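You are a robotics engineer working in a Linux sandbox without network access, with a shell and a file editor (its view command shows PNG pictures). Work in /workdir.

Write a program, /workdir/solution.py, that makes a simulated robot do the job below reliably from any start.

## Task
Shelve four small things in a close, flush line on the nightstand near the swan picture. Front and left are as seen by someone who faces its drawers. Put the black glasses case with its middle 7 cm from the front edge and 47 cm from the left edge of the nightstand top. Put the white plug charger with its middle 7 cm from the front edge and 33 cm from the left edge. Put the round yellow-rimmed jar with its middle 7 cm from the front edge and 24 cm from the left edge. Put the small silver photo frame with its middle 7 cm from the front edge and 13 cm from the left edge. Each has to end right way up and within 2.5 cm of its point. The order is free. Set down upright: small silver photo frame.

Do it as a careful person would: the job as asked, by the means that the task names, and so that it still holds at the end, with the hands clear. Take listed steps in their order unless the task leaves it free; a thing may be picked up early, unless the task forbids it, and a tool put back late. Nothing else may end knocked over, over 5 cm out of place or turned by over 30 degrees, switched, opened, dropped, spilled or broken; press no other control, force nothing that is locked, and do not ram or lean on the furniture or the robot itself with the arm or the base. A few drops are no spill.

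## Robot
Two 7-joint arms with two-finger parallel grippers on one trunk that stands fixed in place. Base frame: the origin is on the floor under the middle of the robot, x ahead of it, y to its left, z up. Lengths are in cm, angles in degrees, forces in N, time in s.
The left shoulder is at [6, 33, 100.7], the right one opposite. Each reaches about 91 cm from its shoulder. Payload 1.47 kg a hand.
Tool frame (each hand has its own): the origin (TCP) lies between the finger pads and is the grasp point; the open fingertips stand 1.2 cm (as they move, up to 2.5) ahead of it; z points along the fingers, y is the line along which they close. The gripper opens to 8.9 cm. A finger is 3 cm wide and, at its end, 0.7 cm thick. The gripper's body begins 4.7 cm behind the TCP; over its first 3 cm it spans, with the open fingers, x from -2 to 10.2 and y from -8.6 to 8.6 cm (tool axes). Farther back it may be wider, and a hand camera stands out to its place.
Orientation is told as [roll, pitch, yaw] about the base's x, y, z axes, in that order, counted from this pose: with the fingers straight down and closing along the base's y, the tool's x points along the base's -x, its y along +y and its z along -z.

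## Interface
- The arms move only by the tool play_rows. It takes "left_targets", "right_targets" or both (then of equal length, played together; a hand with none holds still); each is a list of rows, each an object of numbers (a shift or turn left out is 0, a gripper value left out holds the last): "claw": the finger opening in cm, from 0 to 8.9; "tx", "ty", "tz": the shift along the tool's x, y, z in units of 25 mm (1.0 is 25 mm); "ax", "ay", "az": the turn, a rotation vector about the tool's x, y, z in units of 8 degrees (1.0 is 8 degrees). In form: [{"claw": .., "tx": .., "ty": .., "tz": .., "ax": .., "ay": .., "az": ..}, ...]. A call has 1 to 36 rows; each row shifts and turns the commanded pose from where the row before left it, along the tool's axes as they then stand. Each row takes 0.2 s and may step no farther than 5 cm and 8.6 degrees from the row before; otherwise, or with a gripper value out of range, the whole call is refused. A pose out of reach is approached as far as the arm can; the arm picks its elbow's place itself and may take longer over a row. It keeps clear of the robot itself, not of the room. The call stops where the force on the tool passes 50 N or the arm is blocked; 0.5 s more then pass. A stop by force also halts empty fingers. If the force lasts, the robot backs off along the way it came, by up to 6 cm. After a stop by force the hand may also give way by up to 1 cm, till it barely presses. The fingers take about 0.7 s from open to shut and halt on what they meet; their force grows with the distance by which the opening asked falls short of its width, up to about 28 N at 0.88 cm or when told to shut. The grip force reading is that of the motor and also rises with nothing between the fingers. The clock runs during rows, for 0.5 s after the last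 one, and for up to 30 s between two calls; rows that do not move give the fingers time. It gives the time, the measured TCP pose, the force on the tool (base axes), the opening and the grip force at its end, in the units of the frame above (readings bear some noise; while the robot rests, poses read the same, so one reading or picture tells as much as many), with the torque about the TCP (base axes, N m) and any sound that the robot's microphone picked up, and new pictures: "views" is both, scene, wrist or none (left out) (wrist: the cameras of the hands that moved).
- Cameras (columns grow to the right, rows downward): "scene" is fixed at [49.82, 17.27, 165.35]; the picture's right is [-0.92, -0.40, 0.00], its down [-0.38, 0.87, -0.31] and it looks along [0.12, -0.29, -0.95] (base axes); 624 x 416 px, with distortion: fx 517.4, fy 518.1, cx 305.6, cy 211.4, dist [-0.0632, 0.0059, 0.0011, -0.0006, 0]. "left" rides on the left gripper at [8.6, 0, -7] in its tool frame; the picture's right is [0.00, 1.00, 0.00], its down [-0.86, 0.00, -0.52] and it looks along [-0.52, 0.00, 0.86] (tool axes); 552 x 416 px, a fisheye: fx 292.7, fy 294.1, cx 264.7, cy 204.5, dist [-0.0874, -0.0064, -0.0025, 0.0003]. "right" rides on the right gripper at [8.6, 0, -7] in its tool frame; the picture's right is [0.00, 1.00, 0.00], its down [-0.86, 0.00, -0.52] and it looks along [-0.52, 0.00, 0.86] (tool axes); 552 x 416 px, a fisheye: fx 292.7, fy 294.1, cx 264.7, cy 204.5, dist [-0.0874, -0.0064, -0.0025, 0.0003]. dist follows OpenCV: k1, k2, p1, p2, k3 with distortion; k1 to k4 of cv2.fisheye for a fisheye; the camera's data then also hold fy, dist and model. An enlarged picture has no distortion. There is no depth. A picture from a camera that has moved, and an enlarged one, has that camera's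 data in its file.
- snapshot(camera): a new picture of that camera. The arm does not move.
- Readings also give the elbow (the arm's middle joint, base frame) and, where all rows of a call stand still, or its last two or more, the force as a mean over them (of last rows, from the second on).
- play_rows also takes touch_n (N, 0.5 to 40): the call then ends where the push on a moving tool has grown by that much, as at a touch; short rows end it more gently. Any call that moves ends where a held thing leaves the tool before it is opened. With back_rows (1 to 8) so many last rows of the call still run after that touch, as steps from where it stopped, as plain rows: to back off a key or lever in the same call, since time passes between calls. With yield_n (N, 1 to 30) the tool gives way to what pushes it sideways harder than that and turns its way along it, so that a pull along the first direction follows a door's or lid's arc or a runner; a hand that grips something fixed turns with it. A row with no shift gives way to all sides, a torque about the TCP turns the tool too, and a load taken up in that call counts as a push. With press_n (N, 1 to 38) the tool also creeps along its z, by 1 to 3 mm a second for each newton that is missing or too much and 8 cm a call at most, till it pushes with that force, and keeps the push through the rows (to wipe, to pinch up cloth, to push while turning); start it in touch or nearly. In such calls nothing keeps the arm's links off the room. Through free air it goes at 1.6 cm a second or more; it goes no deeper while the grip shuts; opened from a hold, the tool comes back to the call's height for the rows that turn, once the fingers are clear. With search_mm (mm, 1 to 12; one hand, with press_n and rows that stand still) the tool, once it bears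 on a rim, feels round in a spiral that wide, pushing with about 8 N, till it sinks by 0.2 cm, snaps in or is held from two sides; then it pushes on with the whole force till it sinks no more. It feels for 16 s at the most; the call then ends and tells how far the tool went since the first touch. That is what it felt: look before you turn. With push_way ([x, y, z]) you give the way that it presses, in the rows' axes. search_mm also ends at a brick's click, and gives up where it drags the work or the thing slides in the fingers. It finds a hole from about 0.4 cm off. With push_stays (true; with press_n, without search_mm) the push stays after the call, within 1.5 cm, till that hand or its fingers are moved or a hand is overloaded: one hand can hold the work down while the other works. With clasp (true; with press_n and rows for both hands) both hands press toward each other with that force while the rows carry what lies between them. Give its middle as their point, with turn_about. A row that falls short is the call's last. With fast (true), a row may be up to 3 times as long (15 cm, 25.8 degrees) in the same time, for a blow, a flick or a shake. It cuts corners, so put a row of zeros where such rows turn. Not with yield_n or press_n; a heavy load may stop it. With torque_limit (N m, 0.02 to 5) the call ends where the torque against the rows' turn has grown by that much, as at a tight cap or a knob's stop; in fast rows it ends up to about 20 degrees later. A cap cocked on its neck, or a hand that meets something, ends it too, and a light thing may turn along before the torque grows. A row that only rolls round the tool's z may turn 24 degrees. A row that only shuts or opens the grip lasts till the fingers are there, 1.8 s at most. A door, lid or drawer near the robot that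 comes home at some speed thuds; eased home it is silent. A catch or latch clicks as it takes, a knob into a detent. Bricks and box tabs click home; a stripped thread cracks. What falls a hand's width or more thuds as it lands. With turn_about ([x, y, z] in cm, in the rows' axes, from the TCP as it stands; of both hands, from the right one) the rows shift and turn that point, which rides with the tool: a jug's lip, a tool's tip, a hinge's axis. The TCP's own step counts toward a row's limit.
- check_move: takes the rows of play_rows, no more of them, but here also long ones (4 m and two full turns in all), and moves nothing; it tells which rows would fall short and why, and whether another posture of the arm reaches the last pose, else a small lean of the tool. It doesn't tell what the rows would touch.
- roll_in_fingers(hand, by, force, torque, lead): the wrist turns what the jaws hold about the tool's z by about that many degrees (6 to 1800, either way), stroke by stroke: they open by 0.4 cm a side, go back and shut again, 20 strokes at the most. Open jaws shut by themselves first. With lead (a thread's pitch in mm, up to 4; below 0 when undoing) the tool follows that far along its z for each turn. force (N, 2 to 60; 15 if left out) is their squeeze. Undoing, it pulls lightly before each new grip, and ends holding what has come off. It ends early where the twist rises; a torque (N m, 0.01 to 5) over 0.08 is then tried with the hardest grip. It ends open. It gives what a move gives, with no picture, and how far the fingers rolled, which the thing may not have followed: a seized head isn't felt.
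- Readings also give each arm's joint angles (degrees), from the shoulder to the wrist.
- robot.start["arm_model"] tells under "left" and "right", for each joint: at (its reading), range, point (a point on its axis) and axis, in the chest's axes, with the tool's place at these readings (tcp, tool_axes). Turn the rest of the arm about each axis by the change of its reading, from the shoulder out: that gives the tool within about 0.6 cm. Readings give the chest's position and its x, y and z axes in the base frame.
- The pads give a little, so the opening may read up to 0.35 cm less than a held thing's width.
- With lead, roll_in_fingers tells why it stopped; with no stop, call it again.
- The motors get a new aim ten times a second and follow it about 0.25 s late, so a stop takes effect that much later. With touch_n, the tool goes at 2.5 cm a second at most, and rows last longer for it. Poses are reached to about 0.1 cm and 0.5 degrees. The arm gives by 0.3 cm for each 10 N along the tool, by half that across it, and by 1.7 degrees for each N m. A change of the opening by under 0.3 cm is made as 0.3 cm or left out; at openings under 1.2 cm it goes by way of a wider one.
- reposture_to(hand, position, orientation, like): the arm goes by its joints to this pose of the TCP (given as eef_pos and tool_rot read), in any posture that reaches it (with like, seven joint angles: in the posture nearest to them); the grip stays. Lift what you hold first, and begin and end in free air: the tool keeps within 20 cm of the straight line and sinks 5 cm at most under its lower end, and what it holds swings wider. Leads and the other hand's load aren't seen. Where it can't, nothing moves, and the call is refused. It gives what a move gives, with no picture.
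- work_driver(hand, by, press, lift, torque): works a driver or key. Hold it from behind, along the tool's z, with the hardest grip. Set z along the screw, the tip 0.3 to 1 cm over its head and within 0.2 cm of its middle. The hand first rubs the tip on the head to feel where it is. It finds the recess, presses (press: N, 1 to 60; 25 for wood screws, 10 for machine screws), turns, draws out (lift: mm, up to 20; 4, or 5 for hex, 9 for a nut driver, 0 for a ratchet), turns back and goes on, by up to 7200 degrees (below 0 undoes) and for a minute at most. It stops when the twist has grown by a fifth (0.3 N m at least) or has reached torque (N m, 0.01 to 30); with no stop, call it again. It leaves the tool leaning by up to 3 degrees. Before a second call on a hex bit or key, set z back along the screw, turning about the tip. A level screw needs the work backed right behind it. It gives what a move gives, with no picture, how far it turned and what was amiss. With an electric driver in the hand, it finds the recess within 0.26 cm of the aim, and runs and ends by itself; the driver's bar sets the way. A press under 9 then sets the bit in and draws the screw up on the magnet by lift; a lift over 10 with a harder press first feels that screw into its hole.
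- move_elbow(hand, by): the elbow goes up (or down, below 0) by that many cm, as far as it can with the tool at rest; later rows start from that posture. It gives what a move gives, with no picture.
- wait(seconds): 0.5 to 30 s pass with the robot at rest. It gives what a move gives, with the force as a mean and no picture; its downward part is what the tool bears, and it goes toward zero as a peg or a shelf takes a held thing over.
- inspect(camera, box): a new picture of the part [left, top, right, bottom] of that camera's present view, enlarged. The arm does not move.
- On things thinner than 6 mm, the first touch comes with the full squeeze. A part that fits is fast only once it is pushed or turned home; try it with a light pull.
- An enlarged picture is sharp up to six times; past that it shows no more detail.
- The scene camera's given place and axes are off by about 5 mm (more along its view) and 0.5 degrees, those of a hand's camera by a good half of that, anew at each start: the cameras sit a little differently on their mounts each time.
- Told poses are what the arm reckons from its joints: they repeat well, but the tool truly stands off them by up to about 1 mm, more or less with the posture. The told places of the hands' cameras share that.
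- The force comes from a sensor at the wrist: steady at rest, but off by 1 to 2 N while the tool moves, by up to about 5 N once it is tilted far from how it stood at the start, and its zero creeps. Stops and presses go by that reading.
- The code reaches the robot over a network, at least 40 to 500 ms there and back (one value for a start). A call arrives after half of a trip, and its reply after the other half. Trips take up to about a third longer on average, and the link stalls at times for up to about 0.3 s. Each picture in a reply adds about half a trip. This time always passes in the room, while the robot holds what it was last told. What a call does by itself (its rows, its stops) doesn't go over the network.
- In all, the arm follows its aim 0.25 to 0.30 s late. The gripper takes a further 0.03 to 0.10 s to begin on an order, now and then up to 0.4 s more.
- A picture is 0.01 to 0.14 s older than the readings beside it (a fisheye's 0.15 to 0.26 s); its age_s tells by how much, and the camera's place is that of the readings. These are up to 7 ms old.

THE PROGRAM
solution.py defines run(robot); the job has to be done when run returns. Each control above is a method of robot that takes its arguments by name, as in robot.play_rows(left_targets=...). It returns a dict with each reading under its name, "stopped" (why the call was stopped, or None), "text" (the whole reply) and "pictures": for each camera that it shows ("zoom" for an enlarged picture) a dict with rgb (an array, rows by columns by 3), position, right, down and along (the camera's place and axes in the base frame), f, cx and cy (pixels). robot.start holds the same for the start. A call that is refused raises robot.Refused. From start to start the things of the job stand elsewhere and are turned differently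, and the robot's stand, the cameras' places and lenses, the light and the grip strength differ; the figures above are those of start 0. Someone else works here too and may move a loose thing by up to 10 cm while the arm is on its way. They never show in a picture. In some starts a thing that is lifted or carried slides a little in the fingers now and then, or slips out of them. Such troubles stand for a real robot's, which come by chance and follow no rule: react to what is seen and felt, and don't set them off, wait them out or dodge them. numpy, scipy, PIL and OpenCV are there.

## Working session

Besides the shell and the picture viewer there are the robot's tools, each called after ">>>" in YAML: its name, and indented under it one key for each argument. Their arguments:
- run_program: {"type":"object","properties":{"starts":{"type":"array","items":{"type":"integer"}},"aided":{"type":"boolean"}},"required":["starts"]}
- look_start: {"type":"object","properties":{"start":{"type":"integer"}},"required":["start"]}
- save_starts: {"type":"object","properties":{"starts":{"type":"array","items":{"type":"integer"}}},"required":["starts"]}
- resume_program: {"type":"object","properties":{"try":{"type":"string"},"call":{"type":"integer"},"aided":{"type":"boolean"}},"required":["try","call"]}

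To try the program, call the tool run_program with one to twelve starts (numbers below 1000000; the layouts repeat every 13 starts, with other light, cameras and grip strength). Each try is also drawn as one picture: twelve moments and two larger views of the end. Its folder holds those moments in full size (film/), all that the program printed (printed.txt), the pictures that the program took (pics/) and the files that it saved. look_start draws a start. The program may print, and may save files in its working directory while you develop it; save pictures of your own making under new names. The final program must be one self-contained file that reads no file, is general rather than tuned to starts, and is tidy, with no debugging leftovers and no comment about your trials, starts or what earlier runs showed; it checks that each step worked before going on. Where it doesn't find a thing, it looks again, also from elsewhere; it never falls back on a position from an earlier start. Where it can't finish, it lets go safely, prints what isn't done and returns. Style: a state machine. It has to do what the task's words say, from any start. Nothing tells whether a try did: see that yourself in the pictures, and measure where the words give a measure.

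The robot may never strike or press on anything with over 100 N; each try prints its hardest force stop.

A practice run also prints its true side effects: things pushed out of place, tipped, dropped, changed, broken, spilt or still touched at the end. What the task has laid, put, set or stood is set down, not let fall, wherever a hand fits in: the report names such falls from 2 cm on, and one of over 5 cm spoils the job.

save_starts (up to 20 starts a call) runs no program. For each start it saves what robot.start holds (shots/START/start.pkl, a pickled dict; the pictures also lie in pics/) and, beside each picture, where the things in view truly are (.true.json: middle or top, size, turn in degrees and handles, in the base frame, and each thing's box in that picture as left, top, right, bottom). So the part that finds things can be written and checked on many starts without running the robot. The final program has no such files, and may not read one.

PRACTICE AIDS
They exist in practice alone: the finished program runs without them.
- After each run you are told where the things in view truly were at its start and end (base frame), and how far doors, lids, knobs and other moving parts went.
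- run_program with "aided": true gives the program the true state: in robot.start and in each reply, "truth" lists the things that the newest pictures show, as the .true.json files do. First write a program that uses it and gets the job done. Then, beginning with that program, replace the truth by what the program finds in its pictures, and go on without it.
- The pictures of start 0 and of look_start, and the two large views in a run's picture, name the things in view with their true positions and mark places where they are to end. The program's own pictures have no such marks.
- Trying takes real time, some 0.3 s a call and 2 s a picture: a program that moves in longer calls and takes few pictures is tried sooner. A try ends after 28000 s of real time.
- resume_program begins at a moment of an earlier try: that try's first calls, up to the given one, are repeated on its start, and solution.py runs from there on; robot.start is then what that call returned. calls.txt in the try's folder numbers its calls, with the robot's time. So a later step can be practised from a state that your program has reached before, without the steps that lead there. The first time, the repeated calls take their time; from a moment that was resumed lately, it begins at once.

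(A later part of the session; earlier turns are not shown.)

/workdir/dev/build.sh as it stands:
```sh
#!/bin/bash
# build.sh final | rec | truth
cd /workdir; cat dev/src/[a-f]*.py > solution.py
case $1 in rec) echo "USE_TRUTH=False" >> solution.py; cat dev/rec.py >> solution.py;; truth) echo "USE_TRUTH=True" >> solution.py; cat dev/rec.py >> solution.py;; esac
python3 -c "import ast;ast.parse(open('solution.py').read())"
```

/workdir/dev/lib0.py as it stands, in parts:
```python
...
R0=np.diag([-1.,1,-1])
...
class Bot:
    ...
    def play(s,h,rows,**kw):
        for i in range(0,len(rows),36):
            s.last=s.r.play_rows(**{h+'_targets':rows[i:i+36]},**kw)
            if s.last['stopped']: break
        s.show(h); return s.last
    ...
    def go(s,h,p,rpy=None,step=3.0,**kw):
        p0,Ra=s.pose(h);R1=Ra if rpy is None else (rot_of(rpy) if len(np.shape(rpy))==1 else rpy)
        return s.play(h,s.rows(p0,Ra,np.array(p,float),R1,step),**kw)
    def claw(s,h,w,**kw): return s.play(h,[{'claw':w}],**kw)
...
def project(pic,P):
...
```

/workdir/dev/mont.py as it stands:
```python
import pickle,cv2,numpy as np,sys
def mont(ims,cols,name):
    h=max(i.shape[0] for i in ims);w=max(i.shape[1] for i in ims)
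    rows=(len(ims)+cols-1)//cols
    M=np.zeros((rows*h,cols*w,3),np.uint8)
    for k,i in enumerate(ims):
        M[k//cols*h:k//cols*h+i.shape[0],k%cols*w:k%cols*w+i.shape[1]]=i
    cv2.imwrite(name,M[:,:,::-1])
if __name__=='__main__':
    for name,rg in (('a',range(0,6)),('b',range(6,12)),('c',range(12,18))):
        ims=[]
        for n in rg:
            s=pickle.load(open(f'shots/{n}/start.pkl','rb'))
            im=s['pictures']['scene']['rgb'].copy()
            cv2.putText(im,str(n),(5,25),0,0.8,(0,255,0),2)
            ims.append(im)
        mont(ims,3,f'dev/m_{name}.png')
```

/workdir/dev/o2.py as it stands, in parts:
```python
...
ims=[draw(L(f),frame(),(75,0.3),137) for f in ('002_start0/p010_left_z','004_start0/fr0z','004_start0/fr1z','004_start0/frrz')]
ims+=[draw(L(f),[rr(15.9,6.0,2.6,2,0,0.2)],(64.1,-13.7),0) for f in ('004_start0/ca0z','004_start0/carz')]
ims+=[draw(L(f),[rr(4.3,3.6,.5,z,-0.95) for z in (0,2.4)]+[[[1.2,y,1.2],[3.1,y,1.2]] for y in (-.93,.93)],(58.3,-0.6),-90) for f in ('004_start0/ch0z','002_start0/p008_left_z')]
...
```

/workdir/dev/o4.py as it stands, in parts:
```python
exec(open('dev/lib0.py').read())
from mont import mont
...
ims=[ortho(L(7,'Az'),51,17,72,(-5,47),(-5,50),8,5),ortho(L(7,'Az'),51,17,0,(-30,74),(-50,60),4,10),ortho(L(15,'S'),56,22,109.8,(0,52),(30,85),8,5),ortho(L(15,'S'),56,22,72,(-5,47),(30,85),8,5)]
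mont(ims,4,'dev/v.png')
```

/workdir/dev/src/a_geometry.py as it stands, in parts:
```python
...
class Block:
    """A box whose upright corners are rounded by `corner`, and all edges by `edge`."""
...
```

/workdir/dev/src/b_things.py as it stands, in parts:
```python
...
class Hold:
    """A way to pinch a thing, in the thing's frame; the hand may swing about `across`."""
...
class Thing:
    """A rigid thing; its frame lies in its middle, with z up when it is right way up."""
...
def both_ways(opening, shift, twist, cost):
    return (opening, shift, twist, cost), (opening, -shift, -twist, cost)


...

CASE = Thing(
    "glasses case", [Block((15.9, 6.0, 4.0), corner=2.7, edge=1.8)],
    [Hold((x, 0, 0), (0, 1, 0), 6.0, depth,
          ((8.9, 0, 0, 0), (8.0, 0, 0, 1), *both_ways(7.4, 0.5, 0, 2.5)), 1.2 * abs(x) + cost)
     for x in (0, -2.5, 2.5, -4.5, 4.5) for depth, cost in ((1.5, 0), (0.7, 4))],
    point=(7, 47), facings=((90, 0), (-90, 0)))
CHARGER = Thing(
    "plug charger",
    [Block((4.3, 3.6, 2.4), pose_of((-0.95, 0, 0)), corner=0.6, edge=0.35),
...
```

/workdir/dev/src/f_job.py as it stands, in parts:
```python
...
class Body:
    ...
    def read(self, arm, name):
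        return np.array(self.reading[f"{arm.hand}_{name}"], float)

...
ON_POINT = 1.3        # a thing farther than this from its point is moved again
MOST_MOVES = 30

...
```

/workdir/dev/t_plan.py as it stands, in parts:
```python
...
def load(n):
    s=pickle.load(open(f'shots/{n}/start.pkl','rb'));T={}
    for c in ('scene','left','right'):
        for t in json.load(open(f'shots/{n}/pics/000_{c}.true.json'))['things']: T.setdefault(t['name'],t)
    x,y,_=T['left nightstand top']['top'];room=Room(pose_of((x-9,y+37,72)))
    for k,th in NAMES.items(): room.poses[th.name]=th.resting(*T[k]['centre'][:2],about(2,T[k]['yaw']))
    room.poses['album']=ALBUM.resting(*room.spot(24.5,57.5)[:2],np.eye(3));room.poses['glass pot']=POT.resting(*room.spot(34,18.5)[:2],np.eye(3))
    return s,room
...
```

```bash
cd /workdir; cat > dev/o5.py <<'E'
exec(open('dev/lib0.py').read())
from mont import mont
def ortho(pic,x0,y0,z,ur,vr,k,step):
    u,v=np.meshgrid(np.arange(ur[1],ur[0],-1/k),np.arange(*vr,1/k),indexing='ij')
    uv=project(pic,np.stack([x0+u,y0-v,0*u+z],-1)).astype(np.float32);im=cv2.remap(pic['rgb'],uv[...,0],uv[...,1],cv2.INTER_LINEAR)
    im=(255*(im/255.)**0.7).astype(np.uint8)
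    for a in range(-100,100,step):
        c=(0,255,0) if a==0 else (0,140,140)
        X=int((a-vr[0])*k);Y=int((ur[1]-a)*k)
        cv2.line(im,(X,0),(X,2000),c,1);cv2.putText(im,str(a),(X,12),0,0.4,(255,255,0))
        cv2.line(im,(0,Y),(2000,Y),c,1);cv2.putText(im,str(a),(0,Y),0,0.4,(255,255,0))
    return im
P={p['n']:p for p in pickle.load(open('runs/006_start9/pics.pkl','rb'))}
def G(n): p=dict(P[n]['pic']);p['rgb']=cv2.imdecode(p['rgb'],1);return p
L=lambda f:pickle.load(open(f'runs/{f}.pkl','rb'))
ims=[ortho(G(11),62.8,-12.2,74,(-9,9),(-5,5),30,2),ortho(L('004_start0/carz'),64.1,-13.7,74,(-9,9),(-5,5),30,2),ortho(L('004_start0/ca0z'),64.1,-13.7,74,(-9,9),(-5,5),30,2)]
mont([np.hstack(ims)[:,:]],1,'/tmp/a.png');a=cv2.imread('/tmp/a.png')[:,:,::-1]
im=np.hstack([a[:540],G(11)['rgb'][:540],G(14)['rgb'][:540]]);cv2.imwrite('dev/v.png',im[:,:,::-1])
E
python3 dev/o5.py
```

```text
(no output)
```

View /workdir/dev/v.png

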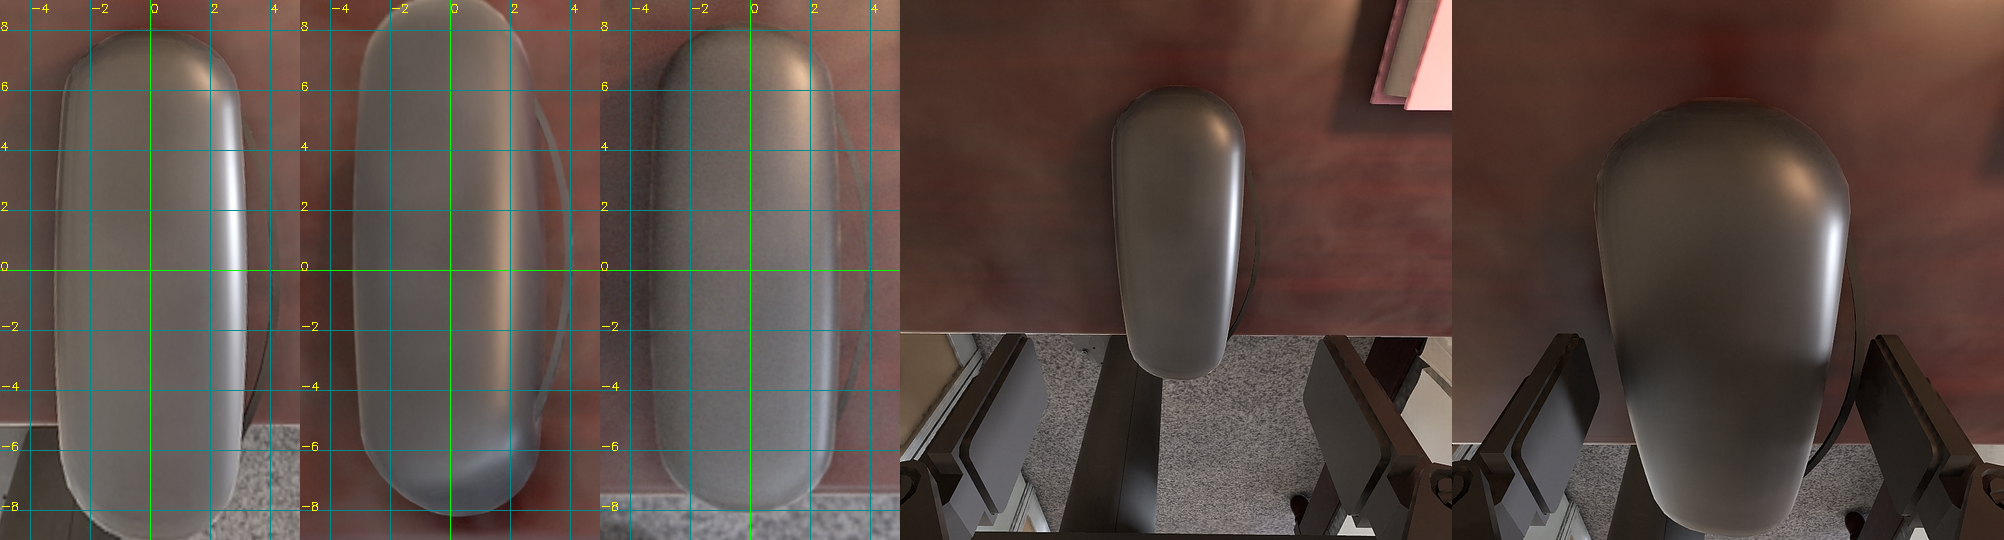

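```bash
cd /workdir; cat > dev/e5.py <<'E'
import sys
def run(robot):
    sys.stdout=open('log.txt','w');b=Bot(robot);b.show=lambda h:None
    def T(n,h):
        t=[t for t in robot.snapshot(camera=h)['truth'] if t['name']==n];return t[0] if t else None
    def say(tag,h,n):
        t=T(n,h);print(tag,b.last[h+'_eef_pos'],'w',b.last[h+'_grip_width'],'F',b.last[h+'_force'],t and (t['centre'],t['yaw'],t['tilt'],t['foot_top_z']),b.last['stopped']);return t
    def still(h): b.play(h,[{'tx':0}]*4)
    b.go('left',[38,28,104],[0,0,100]);b.go('right',[45,-20,100],[0,0,-90]);b.go('right',[55,-15,92],[0,0,-180])
    n='glasses case';t=T(n,'right')
    for dx,z in ((-6.3,74.6),(-5.5,74.6),(-4.5,74.6),(-2.5,74.6),(0,75.4)):
        c=np.array(t['centre']);a=np.radians(t['yaw']);e=np.array([np.cos(a),np.sin(a),0]);p=c+dx*e+0.2*np.array([e[1],-e[0],0]);p[2]=z;r=[0,0,180+t['yaw']]
        b.go('right',p+[0,0,6],r);b.go('right',p,r,step=1);b.claw('right',0);still('right');say(f'closed {dx}','right',n)
        b.go('right',p+[0,0,4],r,step=1);b.go('right',p+[0,-3,4],r,step=1.5);b.go('right',p+[0,0,4],r,step=1.5);still('right');say('  up','right',n)
        b.go('right',p+[0,0,0.05],r,step=.5);b.claw('right',8.9);b.go('right',p+[0,0,6],r);t=say('  end','right',n)
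    n='plug charger';p=np.array([58.3,-0.6,74.6]);r=[0,0,180]
    b.go('right',p+[0,0,8],r);b.go('right',p,r,step=1);b.claw('right',0);still('right');say('charger long','right',n)
    b.go('right',p+[0,0,3],r,step=1);still('right');say('  up','right',n);b.go('right',p+[0,0,.05],r,step=.5);b.claw('right',8.9);b.go('right',p+[0,0,8],r);say('  end','right',n)
    b.go('right',[38,-28,104],r)
    n='small silver photo frame';b.go('left',[55,10,98],[0,0,150]);t=T(n,'left')
    for tw in (35,-35):
        c=np.array(t['centre']);Rf=Rot.from_euler('z',t['yaw'],degrees=True).as_matrix();spot=c+Rf@[0,-0.33,5.09]
        R=Rot.from_euler('z',t['yaw']+tw,degrees=True).as_matrix()@Rot.from_euler('x',-12,degrees=True).as_matrix()@Rot.from_euler('y',30,degrees=True).as_matrix()@R0
        p=spot+R[:,2]*0.35;b.claw('left',6.2)
        b.go('left',p-8*R[:,2],R);b.go('left',p,R,step=1);say(f'frame tw {tw}','left',n);b.claw('left',0);still('left');say('  closed','left',n)
        b.go('left',p+[0,0,3],R,step=1);still('left');say('  up','left',n);b.go('left',p-[0,0,.6],R,step=.15,touch_n=2.5);say('  down','left',n);b.claw('left',3.4);b.go('left',p-8*R[:,2],R,step=1);t=say('  end','left',n)
    sys.stdout.close();sys.stdout=sys.__stdout__
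E
cat dev/lib0.py dev/e5.py > solution.py
```

```text
(no output)
```

>>> run_program:
  starts: [0]
  aided: true

```text
start 0: the program ran to its end; ended at 157 s after 119 calls; force stops 0; side effects: none; picture: runs/007_start0/film.png
truly, at the start (base frame, cm): glasses case middle [64.1, -13.7, 74.0], turned 0.0 degrees; left nightstand top top [65.0, -15.0, 72.0], turned -90.0 degrees; plug charger middle [58.3, -0.6, 73.2], turned -90.0 degrees; body butter jar middle [80.0, 14.0, 74.5], turned -90.0 degrees; small silver photo frame middle [75.0, 0.3, 77.7], turned 137.0 degrees
truly, at the end (base frame, cm): glasses case middle [64.2, -13.7, 74.0], turned 4.0 degrees; left nightstand top top [65.0, -15.0, 72.0], turned -90.0 degrees; plug charger middle [58.4, -0.6, 73.2], turned -90.0 degrees; body butter jar middle [80.0, 14.0, 74.5], turned -90.0 degrees; small silver photo frame middle [75.4, 0.0, 77.7], turned 137.0 degrees; lid middle [80.0, 14.0, 76.8], turned -90.0 degrees; small glass pot middle [90.0, 3.5, 75.7], turned -90.0 degrees; left pull-out tray middle [77.8, -15.0, 58.3], slid to 0.0 (shut 0.0, open 26.0); left bedside lamp middle [82.5, -35.5, 92.4], turned -90.0 degrees; pink album middle [80.5, -35.5, 73.5], turned -90.0 degrees
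truly, parts that move: left felt-lined drawer slides from 0 (shut) to 270 (open) mm: 0 at the start, 0 to 0 on the way, 0 at the end; left pull-out tray slides from 0 (shut) to 260 (open) mm: 0 at the start, 0 to 0 on the way, 0 at the end; upper left bedside drawer slides from 0 (shut) to 300 (open) mm: 0 at the start, 0 to 0 on the way, 0 at the end
```

```bash
cd /workdir; cat runs/007_start0/log.txt | cut -c1-210
```

```text
closed -6.3 [57.85, -13.86, 74.62] w 5.76 F [0.2, 0.2, 0.2] ([64.2, -13.8, 74.0], 1.0, 0, [72.0, 76.0]) None
  up [57.84, -13.88, 78.63] w 5.76 F [0.0, 0.0, -0.9] ([64.2, -13.8, 78.0], 1.0, 1, [75.9, 80.0]) None
  end [57.75, -13.88, 80.58] w 8.87 F [-0.2, 0.2, -0.1] ([64.1, -13.9, 74.0], 1.0, 1, [71.9, 76.0]) None
closed -5.5 [58.64, -14.14, 74.69] w 5.83 F [0.0, 0.0, 0.1] ([64.2, -14.0, 74.0], 3.0, 1, [71.9, 76.1]) None
  up [58.64, -14.25, 78.62] w 5.83 F [0.3, 0.0, -0.8] ([64.2, -14.1, 77.9], 2.0, 2, [75.8, 80.0]) None
  end [58.55, -14.2, 80.54] w 8.87 F [-0.1, 0.0, -0.3] ([64.1, -13.9, 74.0], 3.0, 0, [72.0, 76.0]) None
closed -4.5 [59.58, -14.34, 74.59] w 5.93 F [0.2, -0.4, 0.4] ([64.2, -14.1, 74.0], 4.0, 2, [71.9, 76.1]) None
  up [59.6, -14.29, 78.56] w 5.93 F [-0.2, 0.1, -0.7] ([64.2, -14.0, 78.0], 4.0, 2, [75.8, 80.1]) None
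  end [59.66, -14.39, 80.68] w 8.87 F [-0.3, 0.2, 0.1] ([64.2, -14.0, 74.0], 4.0, 1, [71.9, 76.0]) None
closed -2.5 [61.71, -14.44, 74.7] w 6.92 F [-0.8, -0.2, 2.7] ([64.2, -13.9, 74.0], 4.0, 0, [72.0, 76.0]) None
  up [61.7, -14.34, 78.61] w 6.92 F [-0.2, 0.2, -1.0] ([64.1, -13.8, 77.7], 4.0, 8, [74.6, 80.8]) None
  end [61.69, -14.39, 80.59] w 8.87 F [-0.2, 0.0, -0.2] ([64.1, -13.8, 74.0], 4.0, 0, [71.9, 76.0]) None
closed 0 [64.2, -13.97, 75.47] w 6.99 F [-0.4, 0.0, 2.6] ([64.2, -13.5, 74.0], 4.0, 1, [71.9, 76.0]) None
  up [64.05, -13.97, 79.35] w 6.95 F [-0.1, 0.2, -0.8] ([64.1, -13.6, 77.9], 4.0, 1, [75.8, 79.9]) None
  end [64.11, -13.99, 81.4] w 8.87 F [0.2, 0.0, 0.3] ([64.2, -13.7, 74.0], 4.0, 1, [71.9, 76.1]) None
charger long [58.18, -0.5, 74.64] w 6.19 F [-0.2, 0.1, 0.3] ([58.3, -0.5, 73.2], -90.0, 0, [72.0, 74.4]) None
  up [58.31, -0.63, 77.59] w 6.19 F [0.2, 0.2, -0.2] ([58.4, -0.7, 76.1], -90.0, 0, [74.9, 77.4]) None
  end [58.3, -0.65, 82.56] w 8.87 F [0.0, -0.1, 0.0] ([58.4, -0.6, 73.2], -90.0, 0, [72.0, 74.4]) None
frame tw 35 [75.45, 0.51, 82.55] w 6.19 F [-0.1, 0.3, -0.8] ([75.0, 0.3, 77.7], 137.0, 0, [72.0, 83.4]) None
  closed [75.42, 0.58, 82.65] w 0.91 F [0.2, 0.9, 1.4] ([75.2, 0.3, 77.7], 172.0, 0, [72.0, 83.5]) None
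  up [75.46, 0.59, 85.4] w 0.91 F [0.3, 0.3, -1.9] ([75.2, 0.4, 80.5], 172.0, 1, [74.7, 86.2]) None
  down [75.48, 0.55, 82.71] w 0.87 F [0.0, 0.0, -1.1] ([75.2, 0.3, 77.8], 173.0, 1, [72.0, 83.5]) stopped in row 22 (left hand): the force on the tool changed by as much as was asked; the commanded pose now lie
  end [71.2, -0.22, 89.34] w 3.44 F [0.1, 0.8, -1.2] ([75.2, 0.3, 77.7], 172.0, 0, [72.0, 83.4]) None
frame tw -35 [75.36, 0.57, 82.47] w 6.23 F [0.1, 0.2, -0.8] ([75.2, 0.3, 77.7], 172.0, 0, [72.0, 83.4]) None
  closed [75.37, 0.56, 82.57] w 0.91 F [0.6, -0.1, 1.7] ([75.3, 0.2, 77.7], 137.0, 0, [72.0, 83.5]) None
  up [75.41, 0.56, 85.42] w 0.87 F [-0.1, 0.3, -2.5] ([75.3, 0.2, 80.6], 137.0, 0, [74.8, 86.3]) None
  down [75.41, 0.51, 82.59] w 0.87 F [0.5, -0.1, -0.3] ([75.4, 0.1, 77.8], 137.0, 1, [72.0, 83.5]) stopped in row 22 (left hand): the force on the tool changed by as much as was asked; the commanded pose now li
  end [71.48, 2.3, 89.31] w 3.44 F [0.7, 0.6, -1.4] ([75.4, 0.0, 77.7], 137.0, 0, [72.0, 83.4]) None
```

```bash
cd /workdir; python3 - <<'E'
p='dev/src/b_things.py';s=open(p).read()
a=s.index('CASE = Thing(');b=s.index('CHARGER = Thing(')
s=s[:a]+'''CASE = Thing(
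    "glasses case", [Block((15.9, 6.1, 4.0), corner=2.7, edge=1.5), Block((4.0, 8.0, 0.4))],
    [Hold((x, 0, 0), (0, 1, 0), 5.9, 1.5,
          ((8.9, 0, 0, 0), (8.0, 0, 0, 1), *both_ways(7.4, 0.4, 0, 2.5)), 2 * (abs(x) - 4.8))
     for x in (-4.8, 4.8, -6.0, 6.0)]
    + [Hold((0, 0, 0), (0, 1, 0), 6.95, 1.5, ((8.9, 0, 0, 0),), 1)],
    point=(7, 47), facings=((90, 0), (-90, 0)))
'''+s[b:]
open(p,'w').write(s)
E
sed -i 's/^MOST_MOVES = 30/MOST_MOVES = 12/' dev/src/f_job.py; dev/build.sh truth
cat > dev/summ.py <<'E'
import sys,re,glob
for d in sys.argv[1:]:
  for f in sorted(glob.glob(f'runs/{d}*/log.txt'),key=lambda f:int(re.search(r'start(\d+)',f)[1])):
    L=open(f).read().splitlines();print('==',f.split('/')[1],L[-1])
    out=[]
    for l in L:
        if re.match(r' *[\d.]+ s  ',l):
            t=l.strip();t=re.sub(r'(\w)\w+ hand takes the (\w+ )?(\w+) to its point',r'\1:\3',t);t=re.sub(r'done: the (\w+ )?(\w+) is ([\d.]+) cm.*',r'ok \2 \3',t)
            out.append(re.sub(r'^(\d+)\.\d s  ',r'\1 ',t)[:150])
        elif 'FALLEN' in l or 'sound' in l or 'heard' in l: out.append('!!'+l.strip()[-150:])
    print('   '+' | '.join(out))
E
```

```text
(no output)
```

>>> run_program:
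  starts: [1,2,3,6,9,12]
  aided: true

```text
start 1: the program ran to its end; ended at 337 s after 120 calls; force stops 0; side effects: none; picture: runs/008_start1/film.png
truly, at the start (base frame, cm): glasses case middle [74.2, -21.3, 74.0], turned 0.0 degrees; left nightstand top top [65.0, -20.0, 72.0], turned -90.0 degrees; plug charger middle [78.9, -0.7, 73.2], turned -90.0 degrees; body butter jar middle [80.0, 9.0, 74.5], turned -90.0 degrees; small silver photo frame middle [75.9, -13.1, 77.7], turned -6.0 degrees; lid middle [80.0, 9.0, 76.8], turned -90.0 degrees
truly, at the end (base frame, cm): glasses case middle [62.8, -30.2, 74.0], turned -93.0 degrees; left nightstand top top [65.0, -20.0, 72.0], turned -90.0 degrees; plug charger middle [63.1, -15.4, 73.2], turned -84.0 degrees; body butter jar middle [63.2, -7.0, 74.5], turned -74.0 degrees; small silver photo frame middle [63.0, 4.0, 77.7], turned -30.0 degrees; lid middle [63.2, -7.0, 76.8], turned -74.0 degrees
truly, parts that move: left felt-lined drawer slides from 0 (shut) to 270 (open) mm: 0 at the start, 0 to 0 on the way, 0 at the end; left pull-out tray slides from 0 (shut) to 260 (open) mm: 0 at the start, 0 to 0 on the way, 0 at the end; upper left bedside drawer slides from 0 (shut) to 300 (open) mm: 0 at the start, 0 to 0 on the way, 0 at the end; left lamp switch turns from -12 (shut) to 12 (open) degrees: 12 at the start, 12 to 12 on the way, 12 at the end

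start 2: the program ran to its end; ended at 260 s after 102 calls; force stops 0; side effects: none; picture: runs/008_start2/film.png
truly, at the start (base frame, cm): glasses case middle [65.1, -7.9, 74.0], turned 0.0 degrees; left nightstand top top [65.0, -15.0, 72.0], turned -90.0 degrees; plug charger middle [58.0, 18.4, 73.2], turned -90.0 degrees; body butter jar middle [80.0, 14.0, 74.5], turned -90.0 degrees; small silver photo frame middle [85.4, -11.8, 77.7], turned -27.0 degrees; left bedside lamp middle [82.5, -35.5, 92.4], turned -90.0 degrees; pink album middle [80.5, -35.5, 73.5], turned -90.0 degrees; left felt-lined drawer middle [73.3, -15.0, 64.1], slid to 0.0 (shut 0.0, open 27.0); lid middle [80.0, 14.0, 76.8], turned -90.0 degrees
truly, at the end (base frame, cm): glasses case middle [63.1, -25.0, 74.0], turned -90.0 degrees; left nightstand top top [65.0, -15.0, 72.0], turned -90.0 degrees; plug charger middle [62.9, -11.0, 73.2], turned -90.0 degrees; body butter jar middle [63.0, -2.1, 74.5], turned -135.0 degrees; small silver photo frame middle [62.9, 9.0, 77.7], turned -30.0 degrees
truly, parts that move: left felt-lined drawer slides from 0 (shut) to 270 (open) mm: 0 at the start, 0 to 0 on the way, 0 at the end; left pull-out tray slides from 0 (shut) to 260 (open) mm: 0 at the start, 0 to 0 on the way, 0 at the end; upper left bedside drawer slides from 0 (shut) to 300 (open) mm: 0 at the start, 0 to 0 on the way, 0 at the end

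start 3: the program ran to its end; ended at 273 s after 101 calls; force stops 0; side effects: none; picture: runs/008_start3/film.png
truly, at the start (base frame, cm): glasses case middle [57.0, -7.4, 74.0], turned 0.0 degrees; left nightstand top top [60.0, -10.0, 72.0], turned -90.0 degrees; plug charger middle [64.3, 20.6, 73.2], turned -90.0 degrees; body butter jar middle [75.0, 19.0, 74.5], turned -90.0 degrees; small silver photo frame middle [77.1, -1.0, 77.7], turned 93.0 degrees; left bedside lamp middle [77.5, -30.5, 92.4], turned -90.0 degrees; lid middle [75.0, 19.0, 76.8], turned -90.0 degrees
truly, at the end (base frame, cm): glasses case middle [58.1, -20.2, 74.0], turned -90.0 degrees; left nightstand top top [60.0, -10.0, 72.0], turned -90.0 degrees; plug charger middle [58.1, -6.0, 73.2], turned -90.0 degrees; body butter jar middle [58.0, 2.9, 74.5], turned -90.0 degrees; small silver photo frame middle [58.0, 14.1, 77.7], turned -90.0 degrees; lid middle [58.0, 2.9, 76.8], turned -90.0 degrees
truly, parts that move: left felt-lined drawer slides from 0 (shut) to 270 (open) mm: 0 at the start, 0 to 0 on the way, 0 at the end; left pull-out tray slides from 0 (shut) to 260 (open) mm: 0 at the start, 0 to 0 on the way, 0 at the end; upper left bedside drawer slides from 0 (shut) to 300 (open) mm: 0 at the start, 0 to 0 on the way, 0 at the end

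start 6: the program ran to its end; ended at 262 s after 100 calls; force stops 0; side effects: none; picture: runs/008_start6/film.png
truly, at the start (base frame, cm): glasses case middle [69.3, -16.4, 74.0], turned 0.0 degrees; left nightstand top top [60.0, -15.0, 72.0], turned -90.0 degrees; plug charger middle [58.8, -0.2, 73.2], turned -90.0 degrees; body butter jar middle [75.0, 14.0, 74.5], turned -90.0 degrees; small silver photo frame middle [69.4, -5.8, 77.7], turned -77.0 degrees; lid middle [75.0, 14.0, 76.8], turned -90.0 degrees; left bedside lamp middle [77.5, -35.5, 92.4], turned -90.0 degrees
truly, at the end (base frame, cm): glasses case middle [58.0, -25.3, 74.0], turned -90.0 degrees; left nightstand top top [60.0, -15.0, 72.0], turned -90.0 degrees; plug charger middle [58.0, -11.0, 73.2], turned -90.0 degrees; body butter jar middle [58.0, -2.0, 74.5], turned -91.0 degrees; small silver photo frame middle [58.0, 8.8, 77.7], turned -90.0 degrees; lid middle [58.0, -2.0, 76.8], turned -91.0 degrees
truly, parts that move: left felt-lined drawer slides from 0 (shut) to 270 (open) mm: 0 at the start, 0 to 0 on the way, 0 at the end; left pull-out tray slides from 0 (shut) to 260 (open) mm: 0 at the start, 0 to 0 on the way, 0 at the end; upper left bedside drawer slides from 0 (shut) to 300 (open) mm: 0 at the start, 0 to 0 on the way, 0 at the end

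start 9: the program ran to its end; ended at 244 s after 87 calls; force stops 0; side effects: silver frame tipped; picture: runs/008_start9/film.png
truly, at the start (base frame, cm): glasses case middle [62.8, -12.2, 74.0], turned 0.0 degrees; left nightstand top top [65.0, -15.0, 72.0], turned -90.0 degrees; plug charger middle [58.6, 9.6, 73.2], turned -90.0 degrees; body butter jar middle [80.0, 14.0, 74.5], turned -90.0 degrees; small silver photo frame middle [77.6, -4.3, 77.7], turned -89.0 degrees; lid middle [80.0, 14.0, 76.8], turned -90.0 degrees
truly, at the end (base frame, cm): glasses case middle [62.8, -25.0, 74.0], turned -87.0 degrees; left nightstand top top [65.0, -15.0, 72.0], turned -90.0 degrees; plug charger middle [63.0, -10.9, 73.2], turned -90.0 degrees; body butter jar middle [63.1, -2.1, 74.5], turned -135.0 degrees; small silver photo frame middle [82.3, -9.5, 73.8], turned -28.0 degrees
truly, parts that move: left felt-lined drawer slides from 0 (shut) to 270 (open) mm: 0 at the start, 0 to 0 on the way, 0 at the end; left pull-out tray slides from 0 (shut) to 260 (open) mm: 0 at the start, 0 to 0 on the way, 0 at the end; upper left bedside drawer slides from 0 (shut) to 300 (open) mm: 0 at the start, 0 to 0 on the way, 0 at the end

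start 12: the program ran to its end; ended at 263 s after 100 calls; force stops 0; side effects: none; picture: runs/008_start12/film.png
truly, at the start (base frame, cm): glasses case middle [61.9, -10.4, 74.0], turned 0.0 degrees; left nightstand top top [60.0, -10.0, 72.0], turned -90.0 degrees; plug charger middle [78.0, 9.6, 73.2], turned -90.0 degrees; body butter jar middle [75.0, 19.0, 74.5], turned -90.0 degrees; small silver photo frame middle [71.5, -0.3, 77.7], turned -82.0 degrees; left bedside lamp middle [77.5, -30.5, 92.4], turned -90.0 degrees; lid middle [75.0, 19.0, 76.8], turned -90.0 degrees; left felt-lined drawer middle [68.3, -10.0, 64.1], slid to 0.0 (shut 0.0, open 27.0); pink album middle [75.5, -30.5, 73.5], turned -90.0 degrees
truly, at the end (base frame, cm): glasses case middle [58.0, -20.0, 74.0], turned -91.0 degrees; left nightstand top top [60.0, -10.0, 72.0], turned -90.0 degrees; plug charger middle [58.0, -6.0, 73.2], turned -30.0 degrees; body butter jar middle [58.0, 2.9, 74.5], turned -90.0 degrees; small silver photo frame middle [58.0, 13.8, 77.7], turned -90.0 degrees; lid middle [58.0, 2.9, 76.8], turned -90.0 degrees
truly, parts that move: left felt-lined drawer slides from 0 (shut) to 270 (open) mm: 0 at the start, 0 to 0 on the way, 0 at the end; left pull-out tray slides from 0 (shut) to 260 (open) mm: 0 at the start, 0 to 0 on the way, 0 at the end; upper left bedside drawer slides from 0 (shut) to 300 (open) mm: 0 at the start, 0 to 0 on the way, 0 at the end
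```

```bash
cd /workdir; python3 dev/summ.py 008
```

```text
== 008_start1 cpu 38
   31 l:jar | 104 r:case | 176 r:frame | 238 r:charger | 254 the fingers closed to 4.6 cm, not on the plug charger | 281 r:charger | 337 ok case 0.3 | 337 ok charger 0.6 | 337 ok jar 0.2 | 337 ok frame 0.0
== 008_start2 cpu 36
   29 r:case | 96 l:charger | 158 l:jar | 206 r:frame | 260 ok case 0.1 | 260 ok charger 0.1 | 260 ok jar 0.1 | 260 ok frame 0.1
== 008_start3 cpu 22
   30 r:case | 94 l:charger | 154 l:jar | 206 l:frame | 272 ok case 0.2 | 272 ok charger 0.1 | 272 ok jar 0.1 | 272 ok frame 0.1
== 008_start6 cpu 29
   29 l:charger | 91 l:jar | 149 l:case | 209 l:frame | 261 ok case 0.3 | 261 ok charger 0.0 | 261 ok jar 0.0 | 261 ok frame 0.2
== 008_start9 cpu 16
   31 r:case | !!FALLEN {'name': 'glasses case', 'centre': [62.8, -25.0, 74.0], 'size': [15.9, 6.4, 4.0], 'yaw': -87.0, 'tilt': 15, 'foot_top_z': [71.2, 76.7]} | 97 r:charger | !!FALLEN {'name': 'glasses case', 'centre': [62.8, -25.0, 74.0], 'size': [15.9, 6.4, 4.0], 'yaw': -87.0, 'tilt': 15, 'foot_top_z': [71.2, 76.7]} | 157 l:jar | !!FALLEN {'name': 'glasses case', 'centre': [62.8, -25.0, 74.0], 'size': [15.9, 6.4, 4.0], 'yaw': -87.0, 'tilt': 15, 'foot_top_z': [71.2, 76.7]} | 216 r:frame | !!EN {'name': 'small silver photo frame', 'centre': [82.3, -9.5, 73.8], 'size': [8.5, 6.0, 11.4], 'yaw': -28.0, 'tilt': 102, 'foot_top_z': [69.7, 77.9]} | 221 the photo frame is not where it was | !!FALLEN {'name': 'glasses case', 'centre': [62.8, -25.0, 74.0], 'size': [15.9, 6.4, 4.0], 'yaw': -87.0, 'tilt': 15, 'foot_top_z': [71.2, 76.7]} | !!EN {'name': 'small silver photo frame', 'centre': [82.3, -9.5, 73.8], 'size': [8.5, 6.0, 11.4], 'yaw': -28.0, 'tilt': 102, 'foot_top_z': [69.7, 77.9]} | 243 NOT DONE: the glasses case was not found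 | 243 ok charger 0.1 | 243 ok jar 0.1 | 243 NOT DONE: the photo frame was not found
== 008_start12 cpu 37
   28 r:case | 96 l:jar | 154 l:frame | 210 l:charger | 262 ok case 0.0 | 262 ok charger 0.0 | 262 ok jar 0.1 | 262 ok frame 0.2
```

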